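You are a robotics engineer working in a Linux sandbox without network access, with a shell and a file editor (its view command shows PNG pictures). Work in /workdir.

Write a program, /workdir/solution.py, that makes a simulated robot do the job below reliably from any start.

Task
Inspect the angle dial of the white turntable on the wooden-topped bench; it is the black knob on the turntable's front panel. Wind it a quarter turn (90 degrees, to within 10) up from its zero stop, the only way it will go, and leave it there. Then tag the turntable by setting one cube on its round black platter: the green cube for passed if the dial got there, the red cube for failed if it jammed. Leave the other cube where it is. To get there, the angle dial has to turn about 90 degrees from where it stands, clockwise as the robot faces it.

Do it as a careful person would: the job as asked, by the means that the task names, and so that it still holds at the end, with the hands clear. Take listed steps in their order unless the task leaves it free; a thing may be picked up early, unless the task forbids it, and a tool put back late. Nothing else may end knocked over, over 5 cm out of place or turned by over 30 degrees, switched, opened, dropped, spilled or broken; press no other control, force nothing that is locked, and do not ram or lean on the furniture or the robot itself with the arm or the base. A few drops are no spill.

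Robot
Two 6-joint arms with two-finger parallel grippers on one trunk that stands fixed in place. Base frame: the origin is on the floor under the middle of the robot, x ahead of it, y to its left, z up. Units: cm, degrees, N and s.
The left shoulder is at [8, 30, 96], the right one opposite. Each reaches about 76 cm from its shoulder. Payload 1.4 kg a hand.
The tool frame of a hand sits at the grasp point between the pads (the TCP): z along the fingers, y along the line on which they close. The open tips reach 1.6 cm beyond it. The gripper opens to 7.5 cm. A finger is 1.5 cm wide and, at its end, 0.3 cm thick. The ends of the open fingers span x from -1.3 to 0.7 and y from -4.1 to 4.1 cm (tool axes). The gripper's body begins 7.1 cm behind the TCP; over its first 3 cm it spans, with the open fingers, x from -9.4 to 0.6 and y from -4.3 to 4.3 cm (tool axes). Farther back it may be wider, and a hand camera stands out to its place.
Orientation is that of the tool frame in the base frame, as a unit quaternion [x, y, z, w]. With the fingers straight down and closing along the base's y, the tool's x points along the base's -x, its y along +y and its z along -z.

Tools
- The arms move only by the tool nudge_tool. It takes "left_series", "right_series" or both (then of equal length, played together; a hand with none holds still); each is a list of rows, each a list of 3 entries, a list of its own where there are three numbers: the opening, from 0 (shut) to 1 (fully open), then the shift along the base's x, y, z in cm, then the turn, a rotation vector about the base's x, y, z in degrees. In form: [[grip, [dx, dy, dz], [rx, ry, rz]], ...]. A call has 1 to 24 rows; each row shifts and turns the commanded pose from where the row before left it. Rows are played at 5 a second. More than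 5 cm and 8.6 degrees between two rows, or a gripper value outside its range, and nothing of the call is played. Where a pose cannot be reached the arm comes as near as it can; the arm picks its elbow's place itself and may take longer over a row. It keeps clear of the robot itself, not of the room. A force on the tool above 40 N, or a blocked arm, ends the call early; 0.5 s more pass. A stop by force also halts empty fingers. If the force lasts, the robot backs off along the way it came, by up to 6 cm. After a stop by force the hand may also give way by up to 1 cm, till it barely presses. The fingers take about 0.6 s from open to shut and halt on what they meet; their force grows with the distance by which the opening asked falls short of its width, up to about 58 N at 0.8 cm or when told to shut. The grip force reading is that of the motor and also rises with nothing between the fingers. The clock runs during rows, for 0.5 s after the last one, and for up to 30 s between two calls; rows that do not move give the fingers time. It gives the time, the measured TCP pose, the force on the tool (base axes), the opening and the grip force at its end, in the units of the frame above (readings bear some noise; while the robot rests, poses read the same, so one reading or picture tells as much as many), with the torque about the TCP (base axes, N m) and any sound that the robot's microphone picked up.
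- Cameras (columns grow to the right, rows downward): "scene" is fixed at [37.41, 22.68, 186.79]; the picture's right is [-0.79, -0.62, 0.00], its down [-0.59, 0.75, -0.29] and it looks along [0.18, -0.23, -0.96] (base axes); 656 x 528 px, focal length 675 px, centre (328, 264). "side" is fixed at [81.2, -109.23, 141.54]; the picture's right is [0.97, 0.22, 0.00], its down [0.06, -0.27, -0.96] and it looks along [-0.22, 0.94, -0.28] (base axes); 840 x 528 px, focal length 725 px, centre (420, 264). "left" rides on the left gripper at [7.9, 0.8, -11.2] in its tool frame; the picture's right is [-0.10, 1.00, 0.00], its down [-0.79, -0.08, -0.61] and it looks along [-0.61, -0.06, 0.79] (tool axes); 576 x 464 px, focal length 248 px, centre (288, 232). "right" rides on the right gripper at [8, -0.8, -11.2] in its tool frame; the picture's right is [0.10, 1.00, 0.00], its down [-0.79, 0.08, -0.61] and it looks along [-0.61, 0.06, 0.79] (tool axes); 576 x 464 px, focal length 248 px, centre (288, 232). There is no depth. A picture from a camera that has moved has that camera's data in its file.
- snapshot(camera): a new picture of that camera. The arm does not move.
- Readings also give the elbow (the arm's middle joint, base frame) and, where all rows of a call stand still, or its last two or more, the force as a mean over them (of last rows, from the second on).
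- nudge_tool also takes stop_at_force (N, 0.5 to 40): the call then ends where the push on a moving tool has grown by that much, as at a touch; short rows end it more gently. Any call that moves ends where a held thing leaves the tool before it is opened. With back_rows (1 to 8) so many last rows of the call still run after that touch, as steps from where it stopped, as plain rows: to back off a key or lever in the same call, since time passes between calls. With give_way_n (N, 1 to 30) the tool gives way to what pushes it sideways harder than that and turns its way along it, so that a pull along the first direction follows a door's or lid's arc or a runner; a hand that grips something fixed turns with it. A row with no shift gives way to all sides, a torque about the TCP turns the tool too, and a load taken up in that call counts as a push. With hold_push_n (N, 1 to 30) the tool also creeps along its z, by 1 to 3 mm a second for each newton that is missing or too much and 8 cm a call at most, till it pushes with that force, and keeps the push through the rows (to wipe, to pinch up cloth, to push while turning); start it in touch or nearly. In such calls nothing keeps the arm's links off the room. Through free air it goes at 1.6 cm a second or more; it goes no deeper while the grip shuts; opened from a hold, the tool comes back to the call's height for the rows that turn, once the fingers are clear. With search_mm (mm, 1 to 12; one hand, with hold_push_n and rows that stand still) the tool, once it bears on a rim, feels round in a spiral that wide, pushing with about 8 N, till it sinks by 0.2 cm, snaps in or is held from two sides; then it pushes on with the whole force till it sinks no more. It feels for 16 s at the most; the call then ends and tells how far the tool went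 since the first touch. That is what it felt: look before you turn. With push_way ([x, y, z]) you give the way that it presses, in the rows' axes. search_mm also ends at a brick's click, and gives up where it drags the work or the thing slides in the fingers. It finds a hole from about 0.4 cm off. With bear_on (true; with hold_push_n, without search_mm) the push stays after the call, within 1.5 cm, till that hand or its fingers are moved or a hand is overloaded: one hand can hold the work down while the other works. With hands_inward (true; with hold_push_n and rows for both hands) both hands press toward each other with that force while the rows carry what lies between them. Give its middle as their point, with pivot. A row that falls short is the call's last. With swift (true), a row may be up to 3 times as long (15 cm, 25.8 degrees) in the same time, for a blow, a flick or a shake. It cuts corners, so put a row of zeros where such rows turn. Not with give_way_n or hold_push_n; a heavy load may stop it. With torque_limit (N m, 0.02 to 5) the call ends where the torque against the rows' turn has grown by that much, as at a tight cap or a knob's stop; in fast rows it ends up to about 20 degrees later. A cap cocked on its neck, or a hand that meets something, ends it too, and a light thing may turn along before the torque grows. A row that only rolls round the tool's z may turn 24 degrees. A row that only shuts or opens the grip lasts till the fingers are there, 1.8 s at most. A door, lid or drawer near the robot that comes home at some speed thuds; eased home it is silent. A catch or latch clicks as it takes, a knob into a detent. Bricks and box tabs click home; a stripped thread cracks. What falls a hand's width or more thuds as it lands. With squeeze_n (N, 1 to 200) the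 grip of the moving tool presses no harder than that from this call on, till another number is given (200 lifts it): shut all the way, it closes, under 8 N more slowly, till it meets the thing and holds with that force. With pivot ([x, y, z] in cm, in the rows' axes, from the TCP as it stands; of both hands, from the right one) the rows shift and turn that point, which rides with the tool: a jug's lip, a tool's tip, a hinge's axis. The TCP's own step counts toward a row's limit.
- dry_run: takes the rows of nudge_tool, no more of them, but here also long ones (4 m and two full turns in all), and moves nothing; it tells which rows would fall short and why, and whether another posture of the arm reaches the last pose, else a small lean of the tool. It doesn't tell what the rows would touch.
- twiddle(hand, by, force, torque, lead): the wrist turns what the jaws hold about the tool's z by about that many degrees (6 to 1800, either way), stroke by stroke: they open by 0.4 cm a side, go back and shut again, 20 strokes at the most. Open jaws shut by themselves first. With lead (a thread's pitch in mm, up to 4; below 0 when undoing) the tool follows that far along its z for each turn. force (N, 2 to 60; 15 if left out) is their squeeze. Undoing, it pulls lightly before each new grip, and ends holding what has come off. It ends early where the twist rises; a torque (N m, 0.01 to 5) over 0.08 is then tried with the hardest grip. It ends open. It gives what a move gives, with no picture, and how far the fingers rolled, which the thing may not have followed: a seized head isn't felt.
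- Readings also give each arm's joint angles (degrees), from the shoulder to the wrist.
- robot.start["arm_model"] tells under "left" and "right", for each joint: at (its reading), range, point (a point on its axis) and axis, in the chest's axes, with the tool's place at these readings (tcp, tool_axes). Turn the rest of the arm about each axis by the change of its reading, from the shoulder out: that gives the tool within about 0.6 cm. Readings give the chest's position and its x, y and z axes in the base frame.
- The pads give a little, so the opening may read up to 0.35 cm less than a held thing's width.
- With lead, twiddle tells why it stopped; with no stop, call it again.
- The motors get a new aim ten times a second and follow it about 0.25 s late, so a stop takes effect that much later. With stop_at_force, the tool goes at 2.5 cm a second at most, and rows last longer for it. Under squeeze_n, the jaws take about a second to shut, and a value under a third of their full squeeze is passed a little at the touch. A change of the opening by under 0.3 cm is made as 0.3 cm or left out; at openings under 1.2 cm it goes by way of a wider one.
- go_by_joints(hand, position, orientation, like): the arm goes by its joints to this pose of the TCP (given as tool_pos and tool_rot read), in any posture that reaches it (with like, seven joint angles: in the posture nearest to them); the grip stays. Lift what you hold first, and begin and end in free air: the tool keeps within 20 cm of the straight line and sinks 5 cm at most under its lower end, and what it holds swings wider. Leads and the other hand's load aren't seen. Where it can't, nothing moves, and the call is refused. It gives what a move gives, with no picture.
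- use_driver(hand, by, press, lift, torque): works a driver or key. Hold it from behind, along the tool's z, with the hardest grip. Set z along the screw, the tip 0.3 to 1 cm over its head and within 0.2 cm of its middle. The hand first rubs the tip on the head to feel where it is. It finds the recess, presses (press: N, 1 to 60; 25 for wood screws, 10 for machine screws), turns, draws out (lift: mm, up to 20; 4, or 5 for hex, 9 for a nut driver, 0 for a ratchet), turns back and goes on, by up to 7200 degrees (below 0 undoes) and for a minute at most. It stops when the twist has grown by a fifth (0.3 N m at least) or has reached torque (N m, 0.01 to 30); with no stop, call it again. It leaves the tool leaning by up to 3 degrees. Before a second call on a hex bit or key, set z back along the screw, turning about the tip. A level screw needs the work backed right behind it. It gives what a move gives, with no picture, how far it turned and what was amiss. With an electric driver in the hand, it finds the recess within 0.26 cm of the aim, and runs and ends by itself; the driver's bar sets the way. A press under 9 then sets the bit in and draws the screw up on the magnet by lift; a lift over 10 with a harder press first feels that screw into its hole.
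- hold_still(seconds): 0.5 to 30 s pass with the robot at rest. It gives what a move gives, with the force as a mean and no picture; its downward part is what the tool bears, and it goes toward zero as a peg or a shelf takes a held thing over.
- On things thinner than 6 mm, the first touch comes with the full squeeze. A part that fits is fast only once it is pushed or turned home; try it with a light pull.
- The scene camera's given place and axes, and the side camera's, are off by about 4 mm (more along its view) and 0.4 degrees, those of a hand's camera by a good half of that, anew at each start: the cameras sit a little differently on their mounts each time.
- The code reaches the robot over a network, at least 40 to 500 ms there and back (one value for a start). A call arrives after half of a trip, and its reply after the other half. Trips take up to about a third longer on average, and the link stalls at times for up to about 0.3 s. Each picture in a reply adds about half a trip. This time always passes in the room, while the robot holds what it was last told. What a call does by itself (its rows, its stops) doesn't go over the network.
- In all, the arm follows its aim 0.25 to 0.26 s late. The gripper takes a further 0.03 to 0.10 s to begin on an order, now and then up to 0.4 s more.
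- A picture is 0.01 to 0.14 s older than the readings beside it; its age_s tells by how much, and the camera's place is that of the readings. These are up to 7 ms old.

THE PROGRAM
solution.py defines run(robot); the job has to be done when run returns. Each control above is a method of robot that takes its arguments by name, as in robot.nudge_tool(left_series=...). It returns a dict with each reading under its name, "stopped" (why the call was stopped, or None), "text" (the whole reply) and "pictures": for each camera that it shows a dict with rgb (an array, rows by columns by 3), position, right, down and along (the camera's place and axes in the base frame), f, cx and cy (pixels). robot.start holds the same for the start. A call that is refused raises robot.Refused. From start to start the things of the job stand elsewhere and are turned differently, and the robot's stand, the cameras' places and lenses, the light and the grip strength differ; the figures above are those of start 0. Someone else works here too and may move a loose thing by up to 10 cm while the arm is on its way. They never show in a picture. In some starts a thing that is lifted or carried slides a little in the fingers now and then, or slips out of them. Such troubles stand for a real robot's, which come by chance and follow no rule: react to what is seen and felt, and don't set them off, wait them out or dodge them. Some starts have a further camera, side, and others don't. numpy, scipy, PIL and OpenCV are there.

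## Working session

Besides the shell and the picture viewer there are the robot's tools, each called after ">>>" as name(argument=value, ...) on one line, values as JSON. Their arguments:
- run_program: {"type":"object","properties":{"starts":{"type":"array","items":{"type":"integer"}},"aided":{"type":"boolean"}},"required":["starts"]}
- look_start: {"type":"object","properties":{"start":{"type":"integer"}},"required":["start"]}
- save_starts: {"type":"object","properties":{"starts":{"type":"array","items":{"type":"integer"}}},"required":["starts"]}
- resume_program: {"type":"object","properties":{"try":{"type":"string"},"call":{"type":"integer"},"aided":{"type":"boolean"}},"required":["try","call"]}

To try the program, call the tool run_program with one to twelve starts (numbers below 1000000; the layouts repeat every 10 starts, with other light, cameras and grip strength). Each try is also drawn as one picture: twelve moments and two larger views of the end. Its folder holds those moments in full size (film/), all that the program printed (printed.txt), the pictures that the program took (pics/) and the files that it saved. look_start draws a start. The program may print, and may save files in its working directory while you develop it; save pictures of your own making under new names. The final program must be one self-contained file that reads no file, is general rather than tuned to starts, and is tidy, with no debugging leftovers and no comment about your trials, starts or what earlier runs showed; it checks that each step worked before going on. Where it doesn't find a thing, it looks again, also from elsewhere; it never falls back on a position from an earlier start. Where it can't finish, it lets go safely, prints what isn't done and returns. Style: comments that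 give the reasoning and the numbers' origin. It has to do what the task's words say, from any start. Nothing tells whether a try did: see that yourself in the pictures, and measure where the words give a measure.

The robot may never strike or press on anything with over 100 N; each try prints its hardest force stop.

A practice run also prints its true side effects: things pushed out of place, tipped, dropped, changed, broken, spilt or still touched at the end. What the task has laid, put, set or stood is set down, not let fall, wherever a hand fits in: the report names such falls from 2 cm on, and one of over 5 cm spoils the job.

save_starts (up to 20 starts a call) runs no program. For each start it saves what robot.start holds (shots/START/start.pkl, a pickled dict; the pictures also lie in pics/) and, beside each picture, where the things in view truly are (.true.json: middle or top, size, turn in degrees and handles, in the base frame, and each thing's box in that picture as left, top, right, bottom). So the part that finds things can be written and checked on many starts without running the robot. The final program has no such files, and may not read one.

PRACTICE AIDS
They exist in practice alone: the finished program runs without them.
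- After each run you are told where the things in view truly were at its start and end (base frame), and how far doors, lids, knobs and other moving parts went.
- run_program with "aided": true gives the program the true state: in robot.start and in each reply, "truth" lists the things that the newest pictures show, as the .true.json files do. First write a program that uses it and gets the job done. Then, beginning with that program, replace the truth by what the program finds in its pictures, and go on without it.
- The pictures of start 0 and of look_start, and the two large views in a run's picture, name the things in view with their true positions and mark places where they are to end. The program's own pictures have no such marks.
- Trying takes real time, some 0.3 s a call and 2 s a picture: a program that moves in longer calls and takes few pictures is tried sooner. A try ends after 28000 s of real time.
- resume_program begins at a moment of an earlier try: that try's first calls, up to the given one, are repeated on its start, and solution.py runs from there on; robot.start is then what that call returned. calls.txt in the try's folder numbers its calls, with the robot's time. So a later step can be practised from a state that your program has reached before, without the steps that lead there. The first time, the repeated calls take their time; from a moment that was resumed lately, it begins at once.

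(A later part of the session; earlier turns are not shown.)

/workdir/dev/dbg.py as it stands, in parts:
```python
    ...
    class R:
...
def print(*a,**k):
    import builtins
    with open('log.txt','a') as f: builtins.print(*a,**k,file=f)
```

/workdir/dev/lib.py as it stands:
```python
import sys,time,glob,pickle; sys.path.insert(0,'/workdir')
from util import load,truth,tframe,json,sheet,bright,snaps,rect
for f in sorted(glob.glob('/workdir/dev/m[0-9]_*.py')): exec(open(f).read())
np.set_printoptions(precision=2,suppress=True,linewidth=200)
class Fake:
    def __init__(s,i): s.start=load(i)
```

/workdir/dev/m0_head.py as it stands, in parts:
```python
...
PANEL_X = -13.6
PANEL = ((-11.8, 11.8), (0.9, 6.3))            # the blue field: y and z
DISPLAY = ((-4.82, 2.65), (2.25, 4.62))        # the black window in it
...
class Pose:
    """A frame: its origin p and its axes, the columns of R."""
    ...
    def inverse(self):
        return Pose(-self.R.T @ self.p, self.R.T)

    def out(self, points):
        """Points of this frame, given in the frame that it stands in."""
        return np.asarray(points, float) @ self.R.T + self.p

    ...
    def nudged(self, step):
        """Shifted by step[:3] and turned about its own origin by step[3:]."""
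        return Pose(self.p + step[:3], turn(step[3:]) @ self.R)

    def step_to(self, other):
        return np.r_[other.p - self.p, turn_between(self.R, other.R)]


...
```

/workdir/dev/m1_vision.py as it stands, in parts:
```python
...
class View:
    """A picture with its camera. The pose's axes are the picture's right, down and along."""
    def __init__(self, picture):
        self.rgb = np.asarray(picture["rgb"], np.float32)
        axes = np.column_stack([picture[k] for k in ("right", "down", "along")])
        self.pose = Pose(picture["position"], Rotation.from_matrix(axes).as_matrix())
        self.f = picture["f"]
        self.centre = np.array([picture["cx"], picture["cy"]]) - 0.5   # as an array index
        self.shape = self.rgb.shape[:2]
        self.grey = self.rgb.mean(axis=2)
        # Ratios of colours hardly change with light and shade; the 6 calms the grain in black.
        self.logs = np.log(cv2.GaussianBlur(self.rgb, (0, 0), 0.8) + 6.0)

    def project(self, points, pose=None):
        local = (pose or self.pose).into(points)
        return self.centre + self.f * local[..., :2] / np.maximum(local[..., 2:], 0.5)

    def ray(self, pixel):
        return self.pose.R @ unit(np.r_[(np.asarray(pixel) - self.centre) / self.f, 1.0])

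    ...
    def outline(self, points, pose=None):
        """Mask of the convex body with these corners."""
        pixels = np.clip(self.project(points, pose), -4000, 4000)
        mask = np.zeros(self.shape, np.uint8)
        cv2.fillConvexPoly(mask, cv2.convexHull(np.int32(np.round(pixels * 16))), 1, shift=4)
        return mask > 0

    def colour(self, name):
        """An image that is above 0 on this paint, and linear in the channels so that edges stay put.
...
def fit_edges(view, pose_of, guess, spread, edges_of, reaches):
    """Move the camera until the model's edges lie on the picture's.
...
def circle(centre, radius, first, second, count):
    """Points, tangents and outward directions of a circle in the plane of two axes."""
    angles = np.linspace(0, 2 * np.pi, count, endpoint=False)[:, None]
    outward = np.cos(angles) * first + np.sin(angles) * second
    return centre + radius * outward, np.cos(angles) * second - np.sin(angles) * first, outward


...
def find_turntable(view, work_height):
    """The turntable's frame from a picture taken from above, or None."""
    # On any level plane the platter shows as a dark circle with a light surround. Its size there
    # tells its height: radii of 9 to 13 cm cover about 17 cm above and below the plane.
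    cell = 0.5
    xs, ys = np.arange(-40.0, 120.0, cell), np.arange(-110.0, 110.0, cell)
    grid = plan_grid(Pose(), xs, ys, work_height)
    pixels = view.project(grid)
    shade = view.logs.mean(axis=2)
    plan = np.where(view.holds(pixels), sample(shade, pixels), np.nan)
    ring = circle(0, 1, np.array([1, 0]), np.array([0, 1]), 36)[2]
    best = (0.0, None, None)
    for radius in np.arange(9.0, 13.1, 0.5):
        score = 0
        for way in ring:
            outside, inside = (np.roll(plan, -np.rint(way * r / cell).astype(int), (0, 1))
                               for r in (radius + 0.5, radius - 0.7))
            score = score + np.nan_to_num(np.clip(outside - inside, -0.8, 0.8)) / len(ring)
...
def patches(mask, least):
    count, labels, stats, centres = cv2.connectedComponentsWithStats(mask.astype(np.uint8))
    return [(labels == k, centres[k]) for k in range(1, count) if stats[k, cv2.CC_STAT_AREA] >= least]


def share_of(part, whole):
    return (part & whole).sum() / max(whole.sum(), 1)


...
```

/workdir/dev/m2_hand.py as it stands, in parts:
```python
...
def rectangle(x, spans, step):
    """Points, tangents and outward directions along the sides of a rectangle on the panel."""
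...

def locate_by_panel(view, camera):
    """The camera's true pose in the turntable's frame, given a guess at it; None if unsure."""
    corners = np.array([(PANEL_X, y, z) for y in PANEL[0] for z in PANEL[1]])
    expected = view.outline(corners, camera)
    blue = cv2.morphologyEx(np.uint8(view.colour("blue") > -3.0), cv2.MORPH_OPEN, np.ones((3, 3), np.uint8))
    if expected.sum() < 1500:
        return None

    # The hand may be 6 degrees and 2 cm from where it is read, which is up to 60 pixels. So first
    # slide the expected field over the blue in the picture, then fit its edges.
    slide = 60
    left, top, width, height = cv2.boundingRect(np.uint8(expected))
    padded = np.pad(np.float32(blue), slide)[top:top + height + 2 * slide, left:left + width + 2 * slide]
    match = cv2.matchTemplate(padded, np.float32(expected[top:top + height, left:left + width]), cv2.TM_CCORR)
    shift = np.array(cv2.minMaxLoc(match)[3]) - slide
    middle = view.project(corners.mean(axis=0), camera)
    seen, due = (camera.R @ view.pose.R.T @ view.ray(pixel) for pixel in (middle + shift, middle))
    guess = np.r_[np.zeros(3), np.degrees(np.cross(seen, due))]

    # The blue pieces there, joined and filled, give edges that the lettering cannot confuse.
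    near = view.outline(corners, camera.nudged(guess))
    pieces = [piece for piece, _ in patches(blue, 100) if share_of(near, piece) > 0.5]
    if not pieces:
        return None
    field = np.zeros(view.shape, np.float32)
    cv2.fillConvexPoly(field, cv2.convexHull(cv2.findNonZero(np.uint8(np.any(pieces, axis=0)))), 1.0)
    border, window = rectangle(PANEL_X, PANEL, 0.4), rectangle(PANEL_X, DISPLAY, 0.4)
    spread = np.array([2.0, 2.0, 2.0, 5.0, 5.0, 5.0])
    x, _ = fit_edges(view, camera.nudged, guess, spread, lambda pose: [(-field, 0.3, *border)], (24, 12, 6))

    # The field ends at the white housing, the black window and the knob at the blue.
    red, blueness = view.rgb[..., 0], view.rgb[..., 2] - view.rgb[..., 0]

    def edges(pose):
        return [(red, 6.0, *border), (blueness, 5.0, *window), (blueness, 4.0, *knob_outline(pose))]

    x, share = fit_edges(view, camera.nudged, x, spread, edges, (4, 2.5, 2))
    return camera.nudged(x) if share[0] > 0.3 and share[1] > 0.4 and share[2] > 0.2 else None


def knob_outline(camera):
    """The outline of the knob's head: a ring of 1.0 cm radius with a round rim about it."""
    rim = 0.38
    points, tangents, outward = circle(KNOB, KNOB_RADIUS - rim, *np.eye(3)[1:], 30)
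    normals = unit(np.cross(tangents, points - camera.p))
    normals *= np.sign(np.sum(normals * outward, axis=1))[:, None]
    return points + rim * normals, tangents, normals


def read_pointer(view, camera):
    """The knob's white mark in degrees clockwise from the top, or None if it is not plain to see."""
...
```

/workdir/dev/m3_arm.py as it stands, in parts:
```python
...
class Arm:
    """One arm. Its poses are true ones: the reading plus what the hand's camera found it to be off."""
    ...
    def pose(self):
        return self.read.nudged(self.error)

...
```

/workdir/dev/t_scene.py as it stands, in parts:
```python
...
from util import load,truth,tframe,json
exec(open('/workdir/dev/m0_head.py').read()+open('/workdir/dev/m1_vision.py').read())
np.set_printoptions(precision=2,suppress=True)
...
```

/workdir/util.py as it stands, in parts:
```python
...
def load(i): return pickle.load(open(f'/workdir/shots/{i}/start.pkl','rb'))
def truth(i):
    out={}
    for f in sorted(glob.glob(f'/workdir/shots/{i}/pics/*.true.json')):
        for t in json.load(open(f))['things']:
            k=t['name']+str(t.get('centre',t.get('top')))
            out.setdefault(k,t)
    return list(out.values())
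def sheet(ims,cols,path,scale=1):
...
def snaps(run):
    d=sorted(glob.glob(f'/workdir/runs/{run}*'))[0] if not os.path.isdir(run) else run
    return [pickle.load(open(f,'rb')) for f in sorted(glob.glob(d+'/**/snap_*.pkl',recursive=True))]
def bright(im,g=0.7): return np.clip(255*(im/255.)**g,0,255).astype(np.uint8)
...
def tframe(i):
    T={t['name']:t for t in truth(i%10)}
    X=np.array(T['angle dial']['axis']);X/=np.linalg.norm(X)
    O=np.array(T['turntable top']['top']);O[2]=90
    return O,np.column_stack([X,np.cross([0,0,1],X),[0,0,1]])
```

```bash
cd /workdir && python -c "
from util import *
ims=[bright(load(i)['pictures']['scene']['rgb'],0.8) for i in (0,1,2,4,5,6)]
sheet(ims,3,'v/a.png',0.9)
for t in truth(0): print({k:v for k,v in t.items() if k!='box'})
"
```

```text
{'name': 'angle dial', 'centre': [60.0, 13.8, 93.1], 'handles': [[59.6, 13.8, 93.1]], 'moves': 'turns', 'axis': [1.0, 0.0, 0.0], 'pivot': [61.2, 13.8, 93.1], 'now': -0.0, 'shut_open': [0.0, 120.0]}
{'name': 'cube', 'centre': [62.0, -11.1, 92.5], 'size': [5.0, 5.0, 5.0], 'yaw': 20.0, 'tilt': 0, 'foot_top_z': [90.0, 95.0]}
{'name': 'turntable top', 'top': [74.8, 6.0, 98.3], 'size': [14.0, 14.0], 'yaw': -180.0}
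{'name': 'cube', 'centre': [58.8, -26.0, 92.5], 'size': [5.0, 5.0, 5.0], 'yaw': -180.0, 'tilt': 0, 'foot_top_z': [90.0, 95.0]}
{'name': 'battery pack', 'centre': [59.6, -36.0, 94.0], 'size': [4.4, 2.7, 8.0], 'yaw': -87.0, 'tilt': 0, 'foot_top_z': [90.0, 98.0]}
{'name': 'turntable start button', 'centre': [61.3, -2.7, 93.8], 'handles': [[60.9, -2.7, 93.8]], 'moves': 'slides', 'axis': [1.0, 0.0, 0.0], 'now': -0.0, 'shut_open': [0.0, 0.2]}
{'name': 'battery charger', 'centre': [77.8, -30.0, 92.1], 'size': [10.0, 10.0, 4.2], 'yaw': -90.0, 'tilt': 0, 'foot_top_z': [90.0, 94.2]}
{'name': 'kitchen scale', 'centre': [72.8, -57.0, 90.9], 'size': [17.0, 22.0, 1.8], 'yaw': -88.0, 'tilt': 0, 'foot_top_z': [90.0, 91.8]}
{'name': 'turntable platter', 'centre': [74.8, 6.0, 97.8], 'moves': 'turns', 'axis': [0.0, 0.0, 1.0], 'pivot': [74.8, 6.0, 97.4], 'now': 0.0, 'shut_open': [0.0, 360.0]}
```

View /workdir/v/a.png

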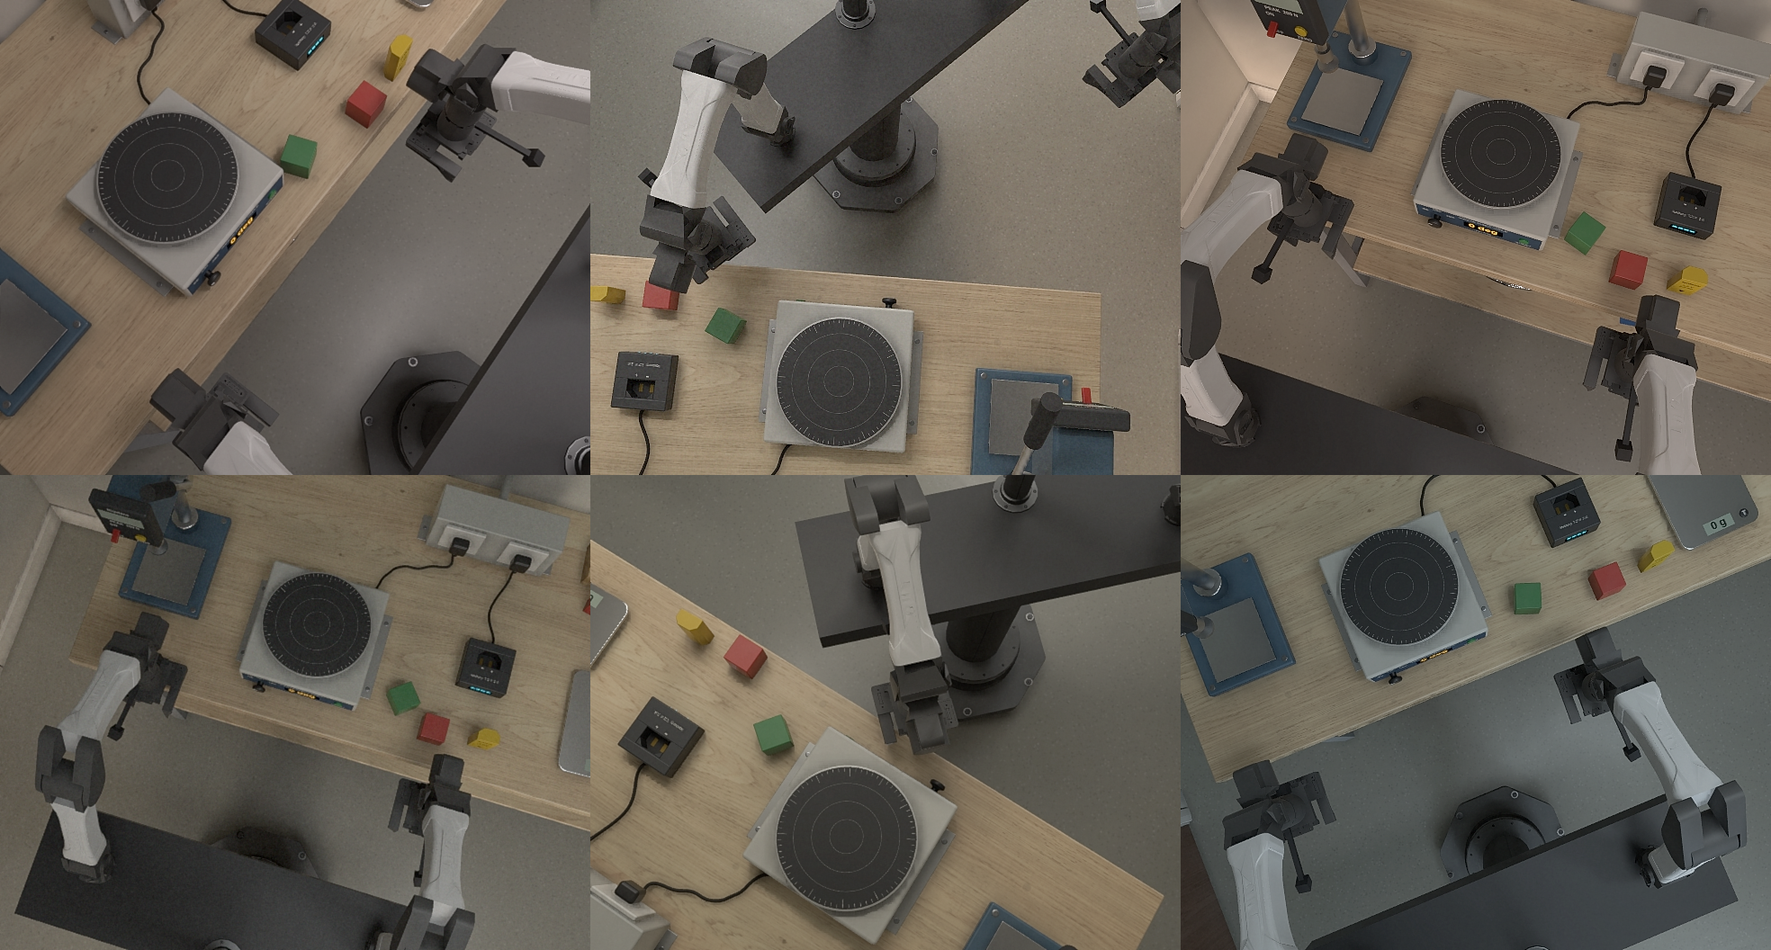

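```bash
cd /workdir && python -c "
from util import *
S=snaps('runs/007_start2'); print(len(S))
ims=[bright(S[i]['rgb'],0.7)[::-1,::-1] for i in (0,1,2,3,6,len(S)-1)]
sheet(ims,3,'v/a.png',1)
"; cat runs/007_start2/log.txt 2>/dev/null || find runs/007_start2 -name 'log.txt' | xargs cat
```

```text
15
first t 4.6 LOST [0. 0. 0. 0. 0. 0.] off [-0.36  0.01 -0.04] ptr None [-0.0] F [0.4 0.2 3.5] Tx 0.07 7.5 0.0
pre t 6.8 LOST [0. 0. 0. 0. 0. 0.] off [-0.01 -0.09 -0.13] ptr None [-0.0] F [-0.7  0.1  3.5] Tx 0.10 4.2 0.0
in t 10.8 LOST [0. 0. 0. 0. 0. 0.] off [0.15 0.1  0.08] ptr None [-0.0] F [ 0.3 -0.6 -2.1] Tx -0.04 4.2 0.1
shut t 13.6 LOST [0. 0. 0. 0. 0. 0.] off [-0.01  0.04 -0.01] ptr None [0.2] F [ 0.   0.2 -0.2] Tx -0.10 2.55 7.0
turn t 15.7 LOST [0. 0. 0. 0. 0. 0.] off [-0.15 -0.12 -0.4 ] ptr None [11.6] F [-2.3  3.1 -0.3] Tx -0.17 2.27 7.2
turn t 17.8 LOST [0. 0. 0. 0. 0. 0.] off [-0.3  -0.09 -0.42] ptr None [28.1] F [-9.6  3.1  2.1] Tx -0.19 2.25 10.6
turn t 19.4 LOST [0. 0. 0. 0. 0. 0.] off [-0.45 -0.2  -0.5 ] ptr None [43.0] F [-13.    3.    3.8] Tx -0.04 2.23 9.3
open t 20.6  [-0.58  0.17  0.5  -0.67 -2.1  -1.9 ] off [-0.61  0.69 -0.47] ptr 45.2 [43.7] F [-4.3  3.2  1.6] Tx 0.07 4.22 0.0
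in t 24.6 LOST [-0.58  0.17  0.5  -0.67 -2.1  -1.9 ] off [-0.05  0.07 -0.03] ptr None [43.7] F [ 2.3 -1.3 -1.5] Tx 0.03 4.22 0.0
shut t 27.1 LOST [-0.58  0.17  0.5  -0.67 -2.1  -1.9 ] off [ 0.1   0.08 -0.08] ptr None [43.9] F [ 4.1 -2.3  0.3] Tx 0.13 2.77 10.6
   [sound] [('heard', 'click')]
turn t 28.8 LOST [-0.58  0.17  0.5  -0.67 -2.1  -1.9 ] off [ 0.1  -0.11 -0.28] ptr None [57.7] F [ 2.4  0.2 -1.2] Tx 0.05 2.77 10.6
turn t 30.4 LOST [-0.58  0.17  0.5  -0.67 -2.1  -1.9 ] off [-0.03  0.08 -0.27] ptr None [74.0] F [-5.1  4.3  0.2] Tx -0.14 2.77 10.8
turn t 32.0  [-0.46  0.16  0.41 -0.83 -2.73 -2.22] off [-0.07  0.07 -0.19] ptr 89.3 [89.5] F [-8.   3.5  2.6] Tx -0.05 2.77 10.4
open t 33.2 LOST [-0.46  0.16  0.41 -0.83 -2.73 -2.22] off [0.03 0.03 0.01] ptr None [89.5] F [-4.1  2.3  1.1] Tx 0.01 4.17 0.0
out t 35.3 LOST [-0.46  0.16  0.41 -0.83 -2.73 -2.22] off [ 0.08 -0.27  0.48] ptr None [89.5] F [ 0.7 -0.6 -0.9] Tx -0.03 4.17 0.1
```

View /workdir/v/a.png

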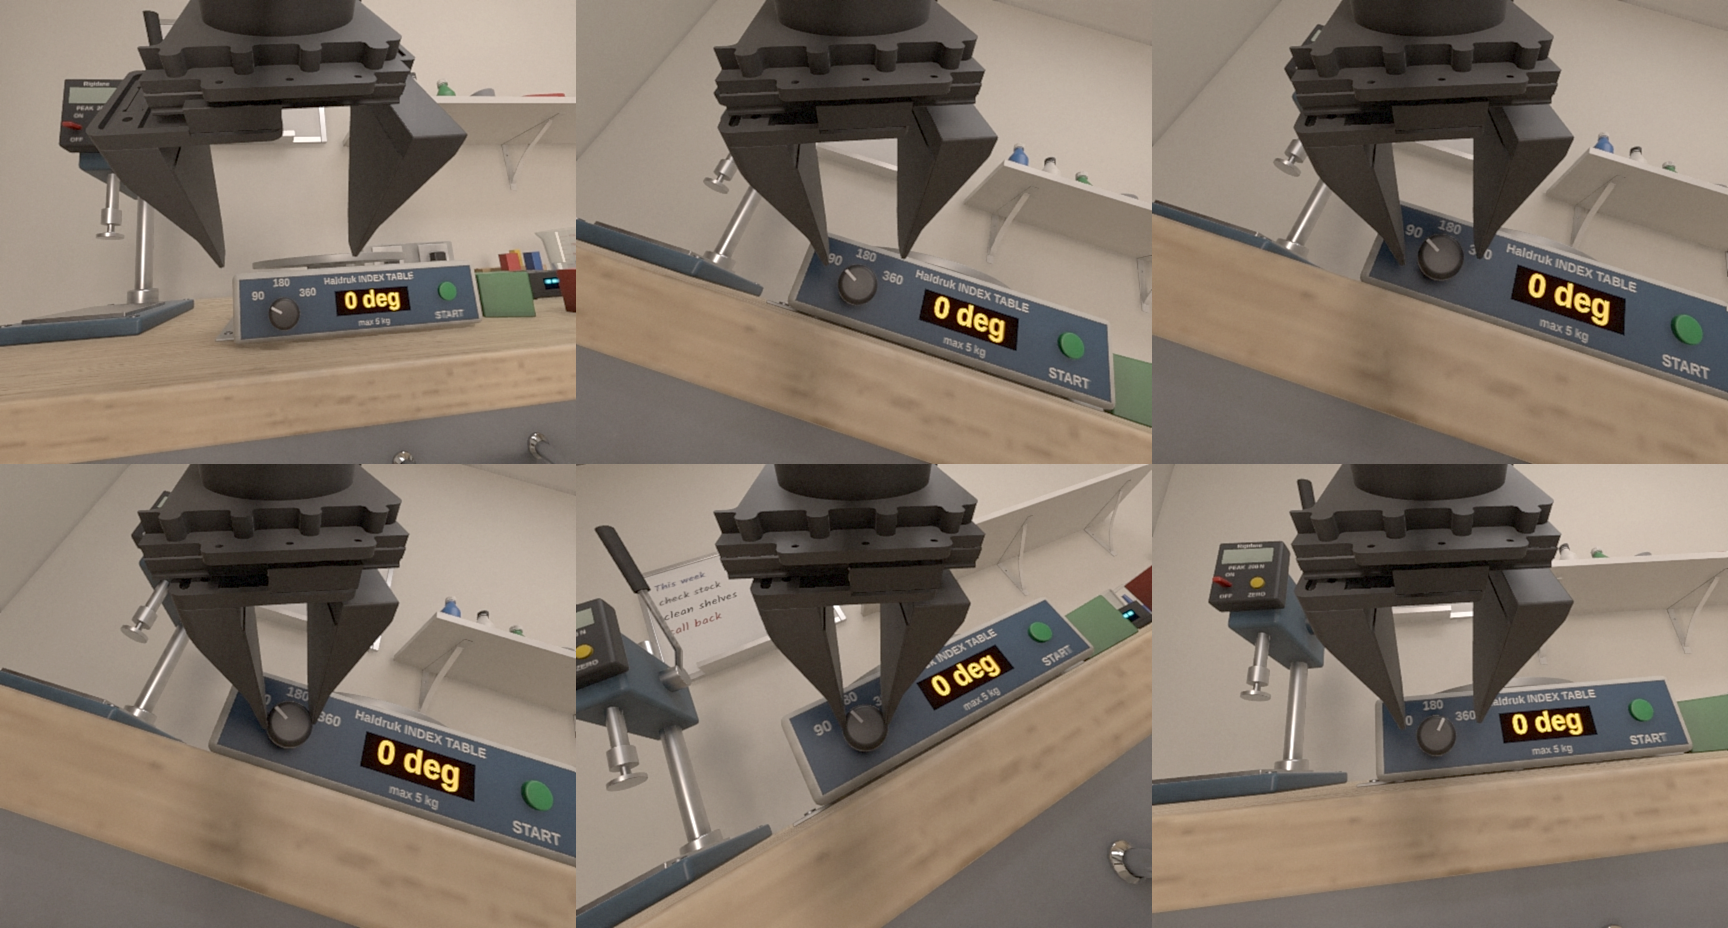

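```bash
cd /workdir && cat > /tmp/a.py <<'E'
exec(open('/workdir/dev/lib.py').read())
r=Fake(0); a=Arm(r,'right'); print(a.chain.ranges, a.chain.links, a.chain.tool, a.chain.foot, a.chain.out, a.chain.straight)
print(r.start['arm_model']['right'])
# colour statistics: scene camera
for i in range(0,60,3):
    s=load(i); v=View(s['pictures']['scene']); O,R=tframe(i); T=Pose(O,R)
    plat=np.median(v.rgb[v.outline(T.out(circle(np.array([0,0,8.3]),9,*np.eye(3)[:2],20)[0]))],axis=0)
    hs=np.median(np.concatenate([v.rgb[v.outline(T.out(circle(np.array([x,y,6.8]),1.2,*np.eye(3)[:2],20)[0]))] for x in(-11,) for y in(-10,10)]),axis=0)
    wood=np.median(v.rgb[v.outline(T.out(circle(np.array([-15,18,0]),2,*np.eye(3)[:2],20)[0]))],axis=0)
    l=np.median(np.float32(s['pictures']['left']['rgb'])[395:460,250:350].reshape(-1,3),axis=0)
    f=lambda c:np.log(c[[0,2]]/c[1])
    print(i,'plat',plat,f(plat),'house',hs,f(hs),'wood',f(wood)-f(hs),'left',l,f(l))
E
python /tmp/a.py
```

```text
[[-148.    173.  ]
 [ -88.    118.  ]
 [  13.76  175.  ]
 [ -88.     88.  ]
 [ -88.     88.  ]
 [-118.    118.  ]] [26.39 25.23  7.4 ] [ 4.39  0.01 16.63] [  6.   -30.    96.01] 2.000024999843752 13.762013930352154
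{'at': [0.26, 26.8, 0.0, 93.33, 59.77, 89.59, -0.25], 'range': [[-148.0, 173.0], [-88.0, 118.0], [0.0, 0.0], [2.0, 175.0], [-88.0, 88.0], [2.0, 178.0], [-118.0, 118.0]], 'point': [[6.0, -30.0, -4.09], [8.0, -29.99, 0.0], [8.0, -29.99, 0.0], [19.9, -29.93, 23.56], [44.11, -29.82, 16.45], [48.07, -29.81, 9.06], [44.12, -29.8, 5.52]], 'axis': [[0.0, 0.0, 1.0], [-0.0046, 1.0, 0.0], [0.0, 0.0, 0.0], [-0.0046, 1.0, 0.0], [-0.0046, 1.0, 0.0], [-1.0, -0.0046, -0.0017], [0.0016, 0.0071, -1.0]], 'slides': [False, False, False, False, False, False, False], 'tcp': [39.75, -29.74, -7.58], 'tool_axes': [[-1.0, -0.0089, -0.0017], [-0.0089, 0.9999, 0.0071], [0.0016, 0.0071, -1.0]]}
0 plat [30. 28. 28.] [0.07 0.  ] house [129.5 122.5 116.5] [ 0.06 -0.05] wood [ 0.14 -0.18] left [38. 37. 37.] [0.03 0.  ]
3 plat [24. 21. 19.] [ 0.13 -0.1 ] house [111. 101.  89.] [ 0.09 -0.13] wood [ 0.14 -0.21] left [38. 34. 30.] [ 0.11 -0.13]
6 plat [24. 27. 28.] [-0.12  0.04] house [107. 115. 113.] [-0.07 -0.02] wood [ 0.15 -0.17] left [35.  33.5 34. ] [0.04 0.01]
9 plat [31. 29. 27.] [ 0.07 -0.07] house [137. 127. 115.] [ 0.08 -0.1 ] wood [ 0.15 -0.2 ] left [43. 40. 38.] [ 0.07 -0.05]
12 plat [28. 28. 27.] [ 0.   -0.04] house [124. 122. 114.] [ 0.02 -0.07] wood [ 0.13 -0.2 ] left [36. 35. 34.] [ 0.03 -0.03]
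15 plat [26. 25. 21.] [ 0.04 -0.17] house [114. 110.  96.] [ 0.04 -0.14] wood [ 0.14 -0.2 ] left [68. 63. 59.] [ 0.08 -0.07]
18 plat [28. 26. 24.] [ 0.07 -0.08] house [119. 112. 101.] [ 0.06 -0.1 ] wood [ 0.15 -0.19] left [32. 33. 32.] [-0.03 -0.03]
21 plat [29. 30. 31.] [-0.03  0.03] house [113. 114. 111.] [-0.01 -0.03] wood [ 0.14 -0.19] left [49. 46. 45.] [ 0.06 -0.02]
24 plat [32. 29. 27.] [ 0.1  -0.07] house [137. 127. 114.] [ 0.08 -0.11] wood [ 0.13 -0.19] left [42. 39. 37.] [ 0.07 -0.05]
27 plat [27. 27. 25.] [ 0.   -0.08] house [116. 113. 104.] [ 0.03 -0.08] wood [ 0.14 -0.19] left [28. 29. 27.] [-0.04 -0.07]
30 plat [41. 42. 41.] [-0.02 -0.02] house [164. 166. 157.] [-0.01 -0.06] wood [ 0.15 -0.18] left [38. 37. 36.] [ 0.03 -0.03]
33 plat [28. 27. 27.] [0.04 0.  ] house [122. 118. 111.] [ 0.03 -0.06] wood [ 0.14 -0.19] left [28. 29. 28.] [-0.04 -0.04]
36 plat [27. 27. 25.] [ 0.   -0.08] house [115. 114. 103.] [ 0.01 -0.1 ] wood [ 0.14 -0.19] left [44. 39. 35.] [ 0.12 -0.11]
39 plat [36. 34. 32.] [ 0.06 -0.06] house [148. 138. 125.] [ 0.07 -0.1 ] wood [ 0.13 -0.19] left [43. 41. 39.] [ 0.05 -0.05]
42 plat [35. 34. 35.] [0.03 0.03] house [144. 139. 135.] [ 0.04 -0.03] wood [ 0.14 -0.19] left [34. 32. 31.] [ 0.06 -0.03]
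45 plat [25. 24. 22.] [ 0.04 -0.09] house [109. 105.  96.] [ 0.04 -0.09] wood [ 0.14 -0.2 ] left [49. 49. 48.] [ 0.   -0.02]
48 plat [25. 24. 23.] [ 0.04 -0.04] house [113.  110.5 102. ] [ 0.02 -0.08] wood [ 0.15 -0.19] left [46. 46. 42.] [ 0.   -0.09]
51 plat [29. 30. 31.] [-0.03  0.03] house [114. 117. 113.] [-0.03 -0.03] wood [ 0.14 -0.18] left [43. 43. 42.] [ 0.   -0.02]
54 plat [26. 28. 29.] [-0.07  0.04] house [120. 125. 122.] [-0.04 -0.02] wood [ 0.15 -0.18] left [33. 33. 32.] [ 0.   -0.03]
57 plat [25. 25. 25.] [0. 0.] house [112. 113. 105.] [-0.01 -0.07] wood [ 0.15 -0.19] left [30. 30. 29.] [ 0.   -0.03]
```

```bash
cd /workdir && python - <<'E'
import re
p='dev/m1_vision.py'; s=open(p).read()
s=s.replace('''        self.grey = self.rgb.mean(axis=2)
        # Ratios of colours hardly change with light and shade; the 6 calms the grain in black.
        self.logs = np.log(cv2.GaussianBlur(self.rgb, (0, 0), 0.8) + 6.0)
''','''        self.grey = self.rgb.mean(axis=2)

    def balance(self, mask):
        """Take out the colour cast, given a part of the picture that shows grey or white."""
        if mask.sum() > 50:
            tint = np.median(cv2.blur(self.rgb, (5, 5))[mask], axis=0) + 1.0
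            self.rgb = self.rgb * (tint.mean() / tint)
        return self
''')
s=s.replace("    shade = view.logs.mean(axis=2)\n","    shade = np.log(cv2.GaussianBlur(view.grey, (0, 0), 0.8) + 6.0)     # the 6 calms the grain in black\n")
open(p,'w').write(s)
E
cat > dev/t_hand.py <<'E'
exec(open('/workdir/dev/lib.py').read())
BODY=np.array([(0.6,y,z) for y in(-3,3) for z in(-7.3,-9.5)])
def handview(d):
    side=d['cam']; v=View(d); r=d['read']
    read=Pose(r[side+'_tool_pos'],Rotation.from_quat(r[side+'_tool_rot']).as_matrix())
    m=v.outline(read.out(BODY)); return v.balance(m),read,m
if __name__=='__main__':
  for run in sys.argv[1:]:
    i=int(run.split('start')[1]); T=Pose(*tframe(i)); err=np.zeros(6); out=[]
    for k,d in enumerate(snaps('runs/'+run)):
        if d['cam'] not in('left','right'): continue
        v,read,m=handview(d); mount=read.inverse()@v.pose
        cam=locate_by_panel(v,T.inverse()@read.nudged(err)@mount)
        now=[t['now'] for t in d['truth'] or [] if t['name']=='angle dial']
        if cam is None: out.append('LOST'); continue
        err=read.step_to(T@cam@mount.inverse()); p=read_pointer(v,cam)
        out.append('none' if p is None else '%.1f'%(p+60-now[0]) if now else '%.0f'%(p+60))
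    print(run,' '.join(out),err)
E
python dev/t_hand.py 006_start0 006_start1 007_start2 007_start3 007_start4 007_start5 007_start6
```

```text
006_start0 1.3 0.4 0.4 LOST 0.6 0.2 0.4 0.3 0.3 LOST 0.4 0.8 0.4 none 0.0 [-0.68 -0.51  0.33 -0.82 -2.18 -0.04]
006_start1 1.1 0.2 0.3 LOST -0.5 -0.3 0.2 0.2 -0.6 LOST -1.2 0.2 -0.8 0.0 -0.0 [ 0.2  -0.18 -1.1   0.43  0.98  0.54]
007_start2 0.8 -0.2 -0.3 -0.1 LOST 0.3 -0.5 0.5 -0.1 LOST 0.1 -0.1 0.4 -0.2 0.1 [-0.61 -0.43  0.68 -0.52 -2.79 -1.75]
007_start3 0.0 0.3 LOST LOST 0.6 -0.0 -0.2 0.2 LOST LOST 0.4 0.2 0.2 -0.3 -0.3 [-0.23  0.18 -1.19  2.49  0.54  0.43]
007_start4 0.5 0.5 -0.3 none -4.1 0.2 LOST -1.6 -0.1 none 0.2 0.3 0.2 LOST 0.2 [ 0.9   0.78 -2.23  4.98  2.02 -1.39]
007_start5 LOST 0.3 0.9 LOST 2.6 LOST [-1.46 -0.57  3.54 -4.91 -4.56 -1.06]
007_start6 1.1 0.3 0.3 LOST 0.1 none -0.3 0.4 0.7 LOST -0.6 0.2 -0.0 -0.2 0.1 [-0.08  0.22 -0.7   2.69 -0.39 -1.25]
```

```bash
cd /workdir && cat > /tmp/a.py <<'E'
__name__='x'
exec(open('/workdir/dev/t_hand.py').read())
src=open('/workdir/dev/m2_hand.py').read().replace("    return camera.nudged(x) if share[0]","    print(share); global CAM; CAM=camera.nudged(x)\n    return camera.nudged(x) if share[0]")
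exec(src)
ims=[]
for run,k in (('007_start5',0),('007_start4',13),('007_start4',6),('007_start3',2),('007_start3',3),('007_start2',4)):
    i=int(run.split('start')[1]); T=Pose(*tframe(i)); d=snaps('runs/'+run)[k]
    v,read,m=handview(d); CAM=None
    cam=locate_by_panel(v,T.inverse()@v.pose)
    im=bright(np.clip(v.rgb,0,255),0.7).copy()
    if CAM is not None:
        for P in (rectangle(PANEL_X,PANEL,.4)[0],rectangle(PANEL_X,DISPLAY,.4)[0],knob_outline(CAM)[0]):
            for p in v.project(P,CAM): cv2.circle(im,tuple(np.int32(np.round(p*16))),12,(255,0,0),-1,shift=4)
    c,_=cv2.findContours(np.uint8(m),cv2.RETR_LIST,cv2.CHAIN_APPROX_NONE); cv2.drawContours(im,c,-1,(0,255,0),1)
    ims.append(im[::-1,::-1])
sheet(ims,3,'v/a.png')
E
python /tmp/a.py
```

```text
[0.52 0.26 1.  ]
[0.59 0.24 0.13]
[0.62 0.48 0.1 ]
[0.78 0.76 0.83]
[0.69 0.59 0.17]
[0.66 0.33 0.13]
```

View /workdir/v/a.png

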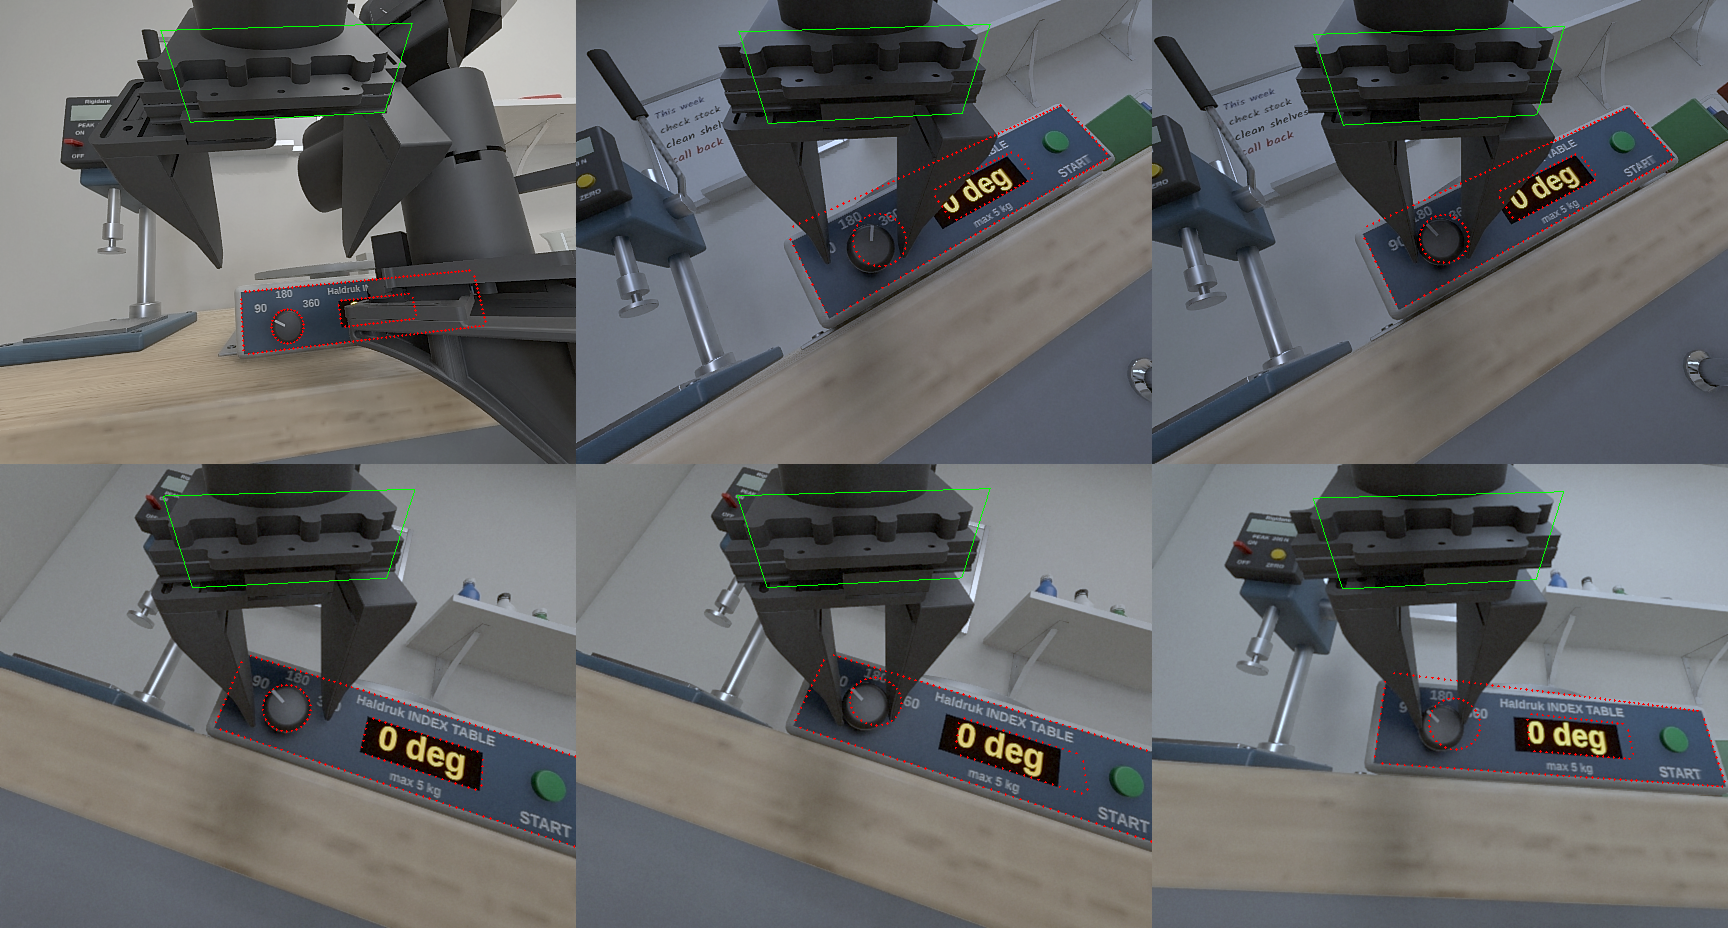

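```bash
cd /workdir && python - <<'E'
p='dev/m2_hand.py'; s=open(p).read()
a=s.index('def locate_by_panel'); b=s.index('def knob_outline')
s=s[:a]+'''def locate_by_panel(view, camera):
    """The camera's true pose in the turntable's frame, given a guess at it; None if unsure."""
    corners = np.array([(PANEL_X, y, z) for y in PANEL[0] for z in PANEL[1]])
    expected = view.outline(corners, camera)
    if expected.sum() < 1500:
        return None
    blue = cv2.morphologyEx(np.uint8(view.colour("blue") > 0), cv2.MORPH_OPEN, np.ones((3, 3), np.uint8))
    border, window = rectangle(PANEL_X, PANEL, 0.4), rectangle(PANEL_X, DISPLAY, 0.4)
    spread = np.array([2.0, 2.0, 2.0, 5.0, 5.0, 5.0])

    # The hand may be 6 degrees and 2 cm from where it is read, which is up to 60 pixels. So a
    # second guess comes from sliding the expected field over the blue in the picture.
    slide = 60
    left, top, width, height = cv2.boundingRect(np.uint8(expected))
    padded = np.pad(np.float32(blue), slide)[top:top + height + 2 * slide, left:left + width + 2 * slide]
    match = cv2.matchTemplate(padded, np.float32(expected[top:top + height, left:left + width]), cv2.TM_CCORR)
    shift = np.array(cv2.minMaxLoc(match)[3]) - slide
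    middle = view.project(corners.mean(axis=0), camera)
    seen, due = (camera.R @ view.pose.R.T @ view.ray(pixel) for pixel in (middle + shift, middle))
    guesses = [np.zeros(6), np.r_[np.zeros(3), np.degrees(np.cross(seen, due))]]

    # A third one from the blue pieces there, joined and filled so that no lettering confuses it.
    near = view.outline(corners, camera.nudged(guesses[1]))
    pieces = [piece for piece, _ in patches(blue, 100) if share_of(near, piece) > 0.5]
    if pieces:
        field = np.zeros(view.shape, np.float32)
        cv2.fillConvexPoly(field, cv2.convexHull(cv2.findNonZero(np.uint8(np.any(pieces, axis=0)))), 1.0)
        guesses.append(fit_edges(view, camera.nudged, guesses[1], spread,
                                 lambda pose: [(-field, 0.3, *border)], (24, 12, 6))[0])

    # The field ends at the white housing, the black window and the knob at the blue.
    red, blueness = view.rgb[..., 0], view.rgb[..., 2] - view.rgb[..., 0]

    def edges(pose):
        return [(red, 6.0, *border), (blueness, 5.0, *window), (blueness, 4.0, *knob_outline(pose))]

    fits = [fit_edges(view, camera.nudged, guess, spread, edges, reaches)
            for guess in guesses for reaches in ((4, 2.5, 2), (9, 5, 3, 2))]
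    x, share = max(fits, key=lambda fit: fit[1].sum())
    return camera.nudged(x) if share.min() > 0.3 and share.sum() > 1.55 else None


'''+s[b:]
open(p,'w').write(s)
E
sed -i 's/for y in(-3,3) for z in(-7.3,-9.5)/for y in(-2,2) for z in(-7.3,-9.5)/' dev/t_hand.py
time python dev/t_hand.py 006_start0 006_start1 007_start2 007_start3 007_start4 007_start5 007_start6
cat > /tmp/a.py <<'E'
__name__='x'
exec(open('/workdir/dev/t_hand.py').read())
ims=[]
for run,k in (('007_start2',0),('006_start1',0)):
    d=snaps('runs/'+run)[k]; v,read,m=handview(d)
    im=bright(np.clip(v.rgb,0,255),0.6)[::-1,::-1][90:290,80:480]
    ims.append(cv2.resize(im,None,fx=2.2,fy=2.2,interpolation=cv2.INTER_CUBIC))
for i,s in ((0,'left'),(4,'right'),(5,'right'),(7,'left')):
    im=bright(load(i)['pictures'][s]['rgb'],0.6)[::-1,::-1][90:290,80:480]
    ims.append(cv2.resize(im,None,fx=2.2,fy=2.2,interpolation=cv2.INTER_CUBIC))
sheet(ims,2,'v/a.png')
E
python /tmp/a.py
```

```text
006_start0 1.2 0.4 0.3 -0.1 0.5 0.1 0.4 0.2 0.2 0.1 0.5 0.8 0.4 none 0.2 [-0.68 -0.51  0.32 -0.83 -2.28 -0.01]
006_start1 1.0 0.1 0.3 0.7 0.0 -0.1 0.2 0.2 -0.1 -0.4 0.1 0.3 -0.8 -0.0 0.0 [ 0.2  -0.19 -1.11  0.38  0.93  0.53]
007_start2 0.7 -0.2 -0.0 -0.0 0.0 0.3 0.2 0.5 -0.1 0.2 0.2 -0.1 0.3 -0.3 0.1 [-0.61 -0.43  0.67 -0.51 -2.86 -1.77]
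007_start3 -0.0 0.3 0.1 0.1 0.0 -0.1 -0.2 0.2 0.1 0.1 0.4 0.1 0.1 -0.3 -0.3 [-0.23  0.18 -1.2   2.49  0.44  0.43]
007_start4 0.5 0.3 -0.3 0.5 0.1 0.1 0.1 -0.0 0.8 0.0 0.1 0.3 0.2 -0.0 0.3 [ 0.9   0.78 -2.24  4.98  1.93 -1.38]
007_start5 LOST 0.3 1.0 1.8 LOST LOST [-2.05 -0.13  1.32 -2.47 -3.33 -1.47]
007_start6 1.1 0.3 0.5 0.5 0.0 none -0.3 0.4 0.7 0.1 -0.7 0.2 0.0 -0.2 0.1 [-0.08  0.22 -0.7   2.69 -0.44 -1.25]
real	0m23.156s
user	0m23.242s
sys	0m0.180s
```

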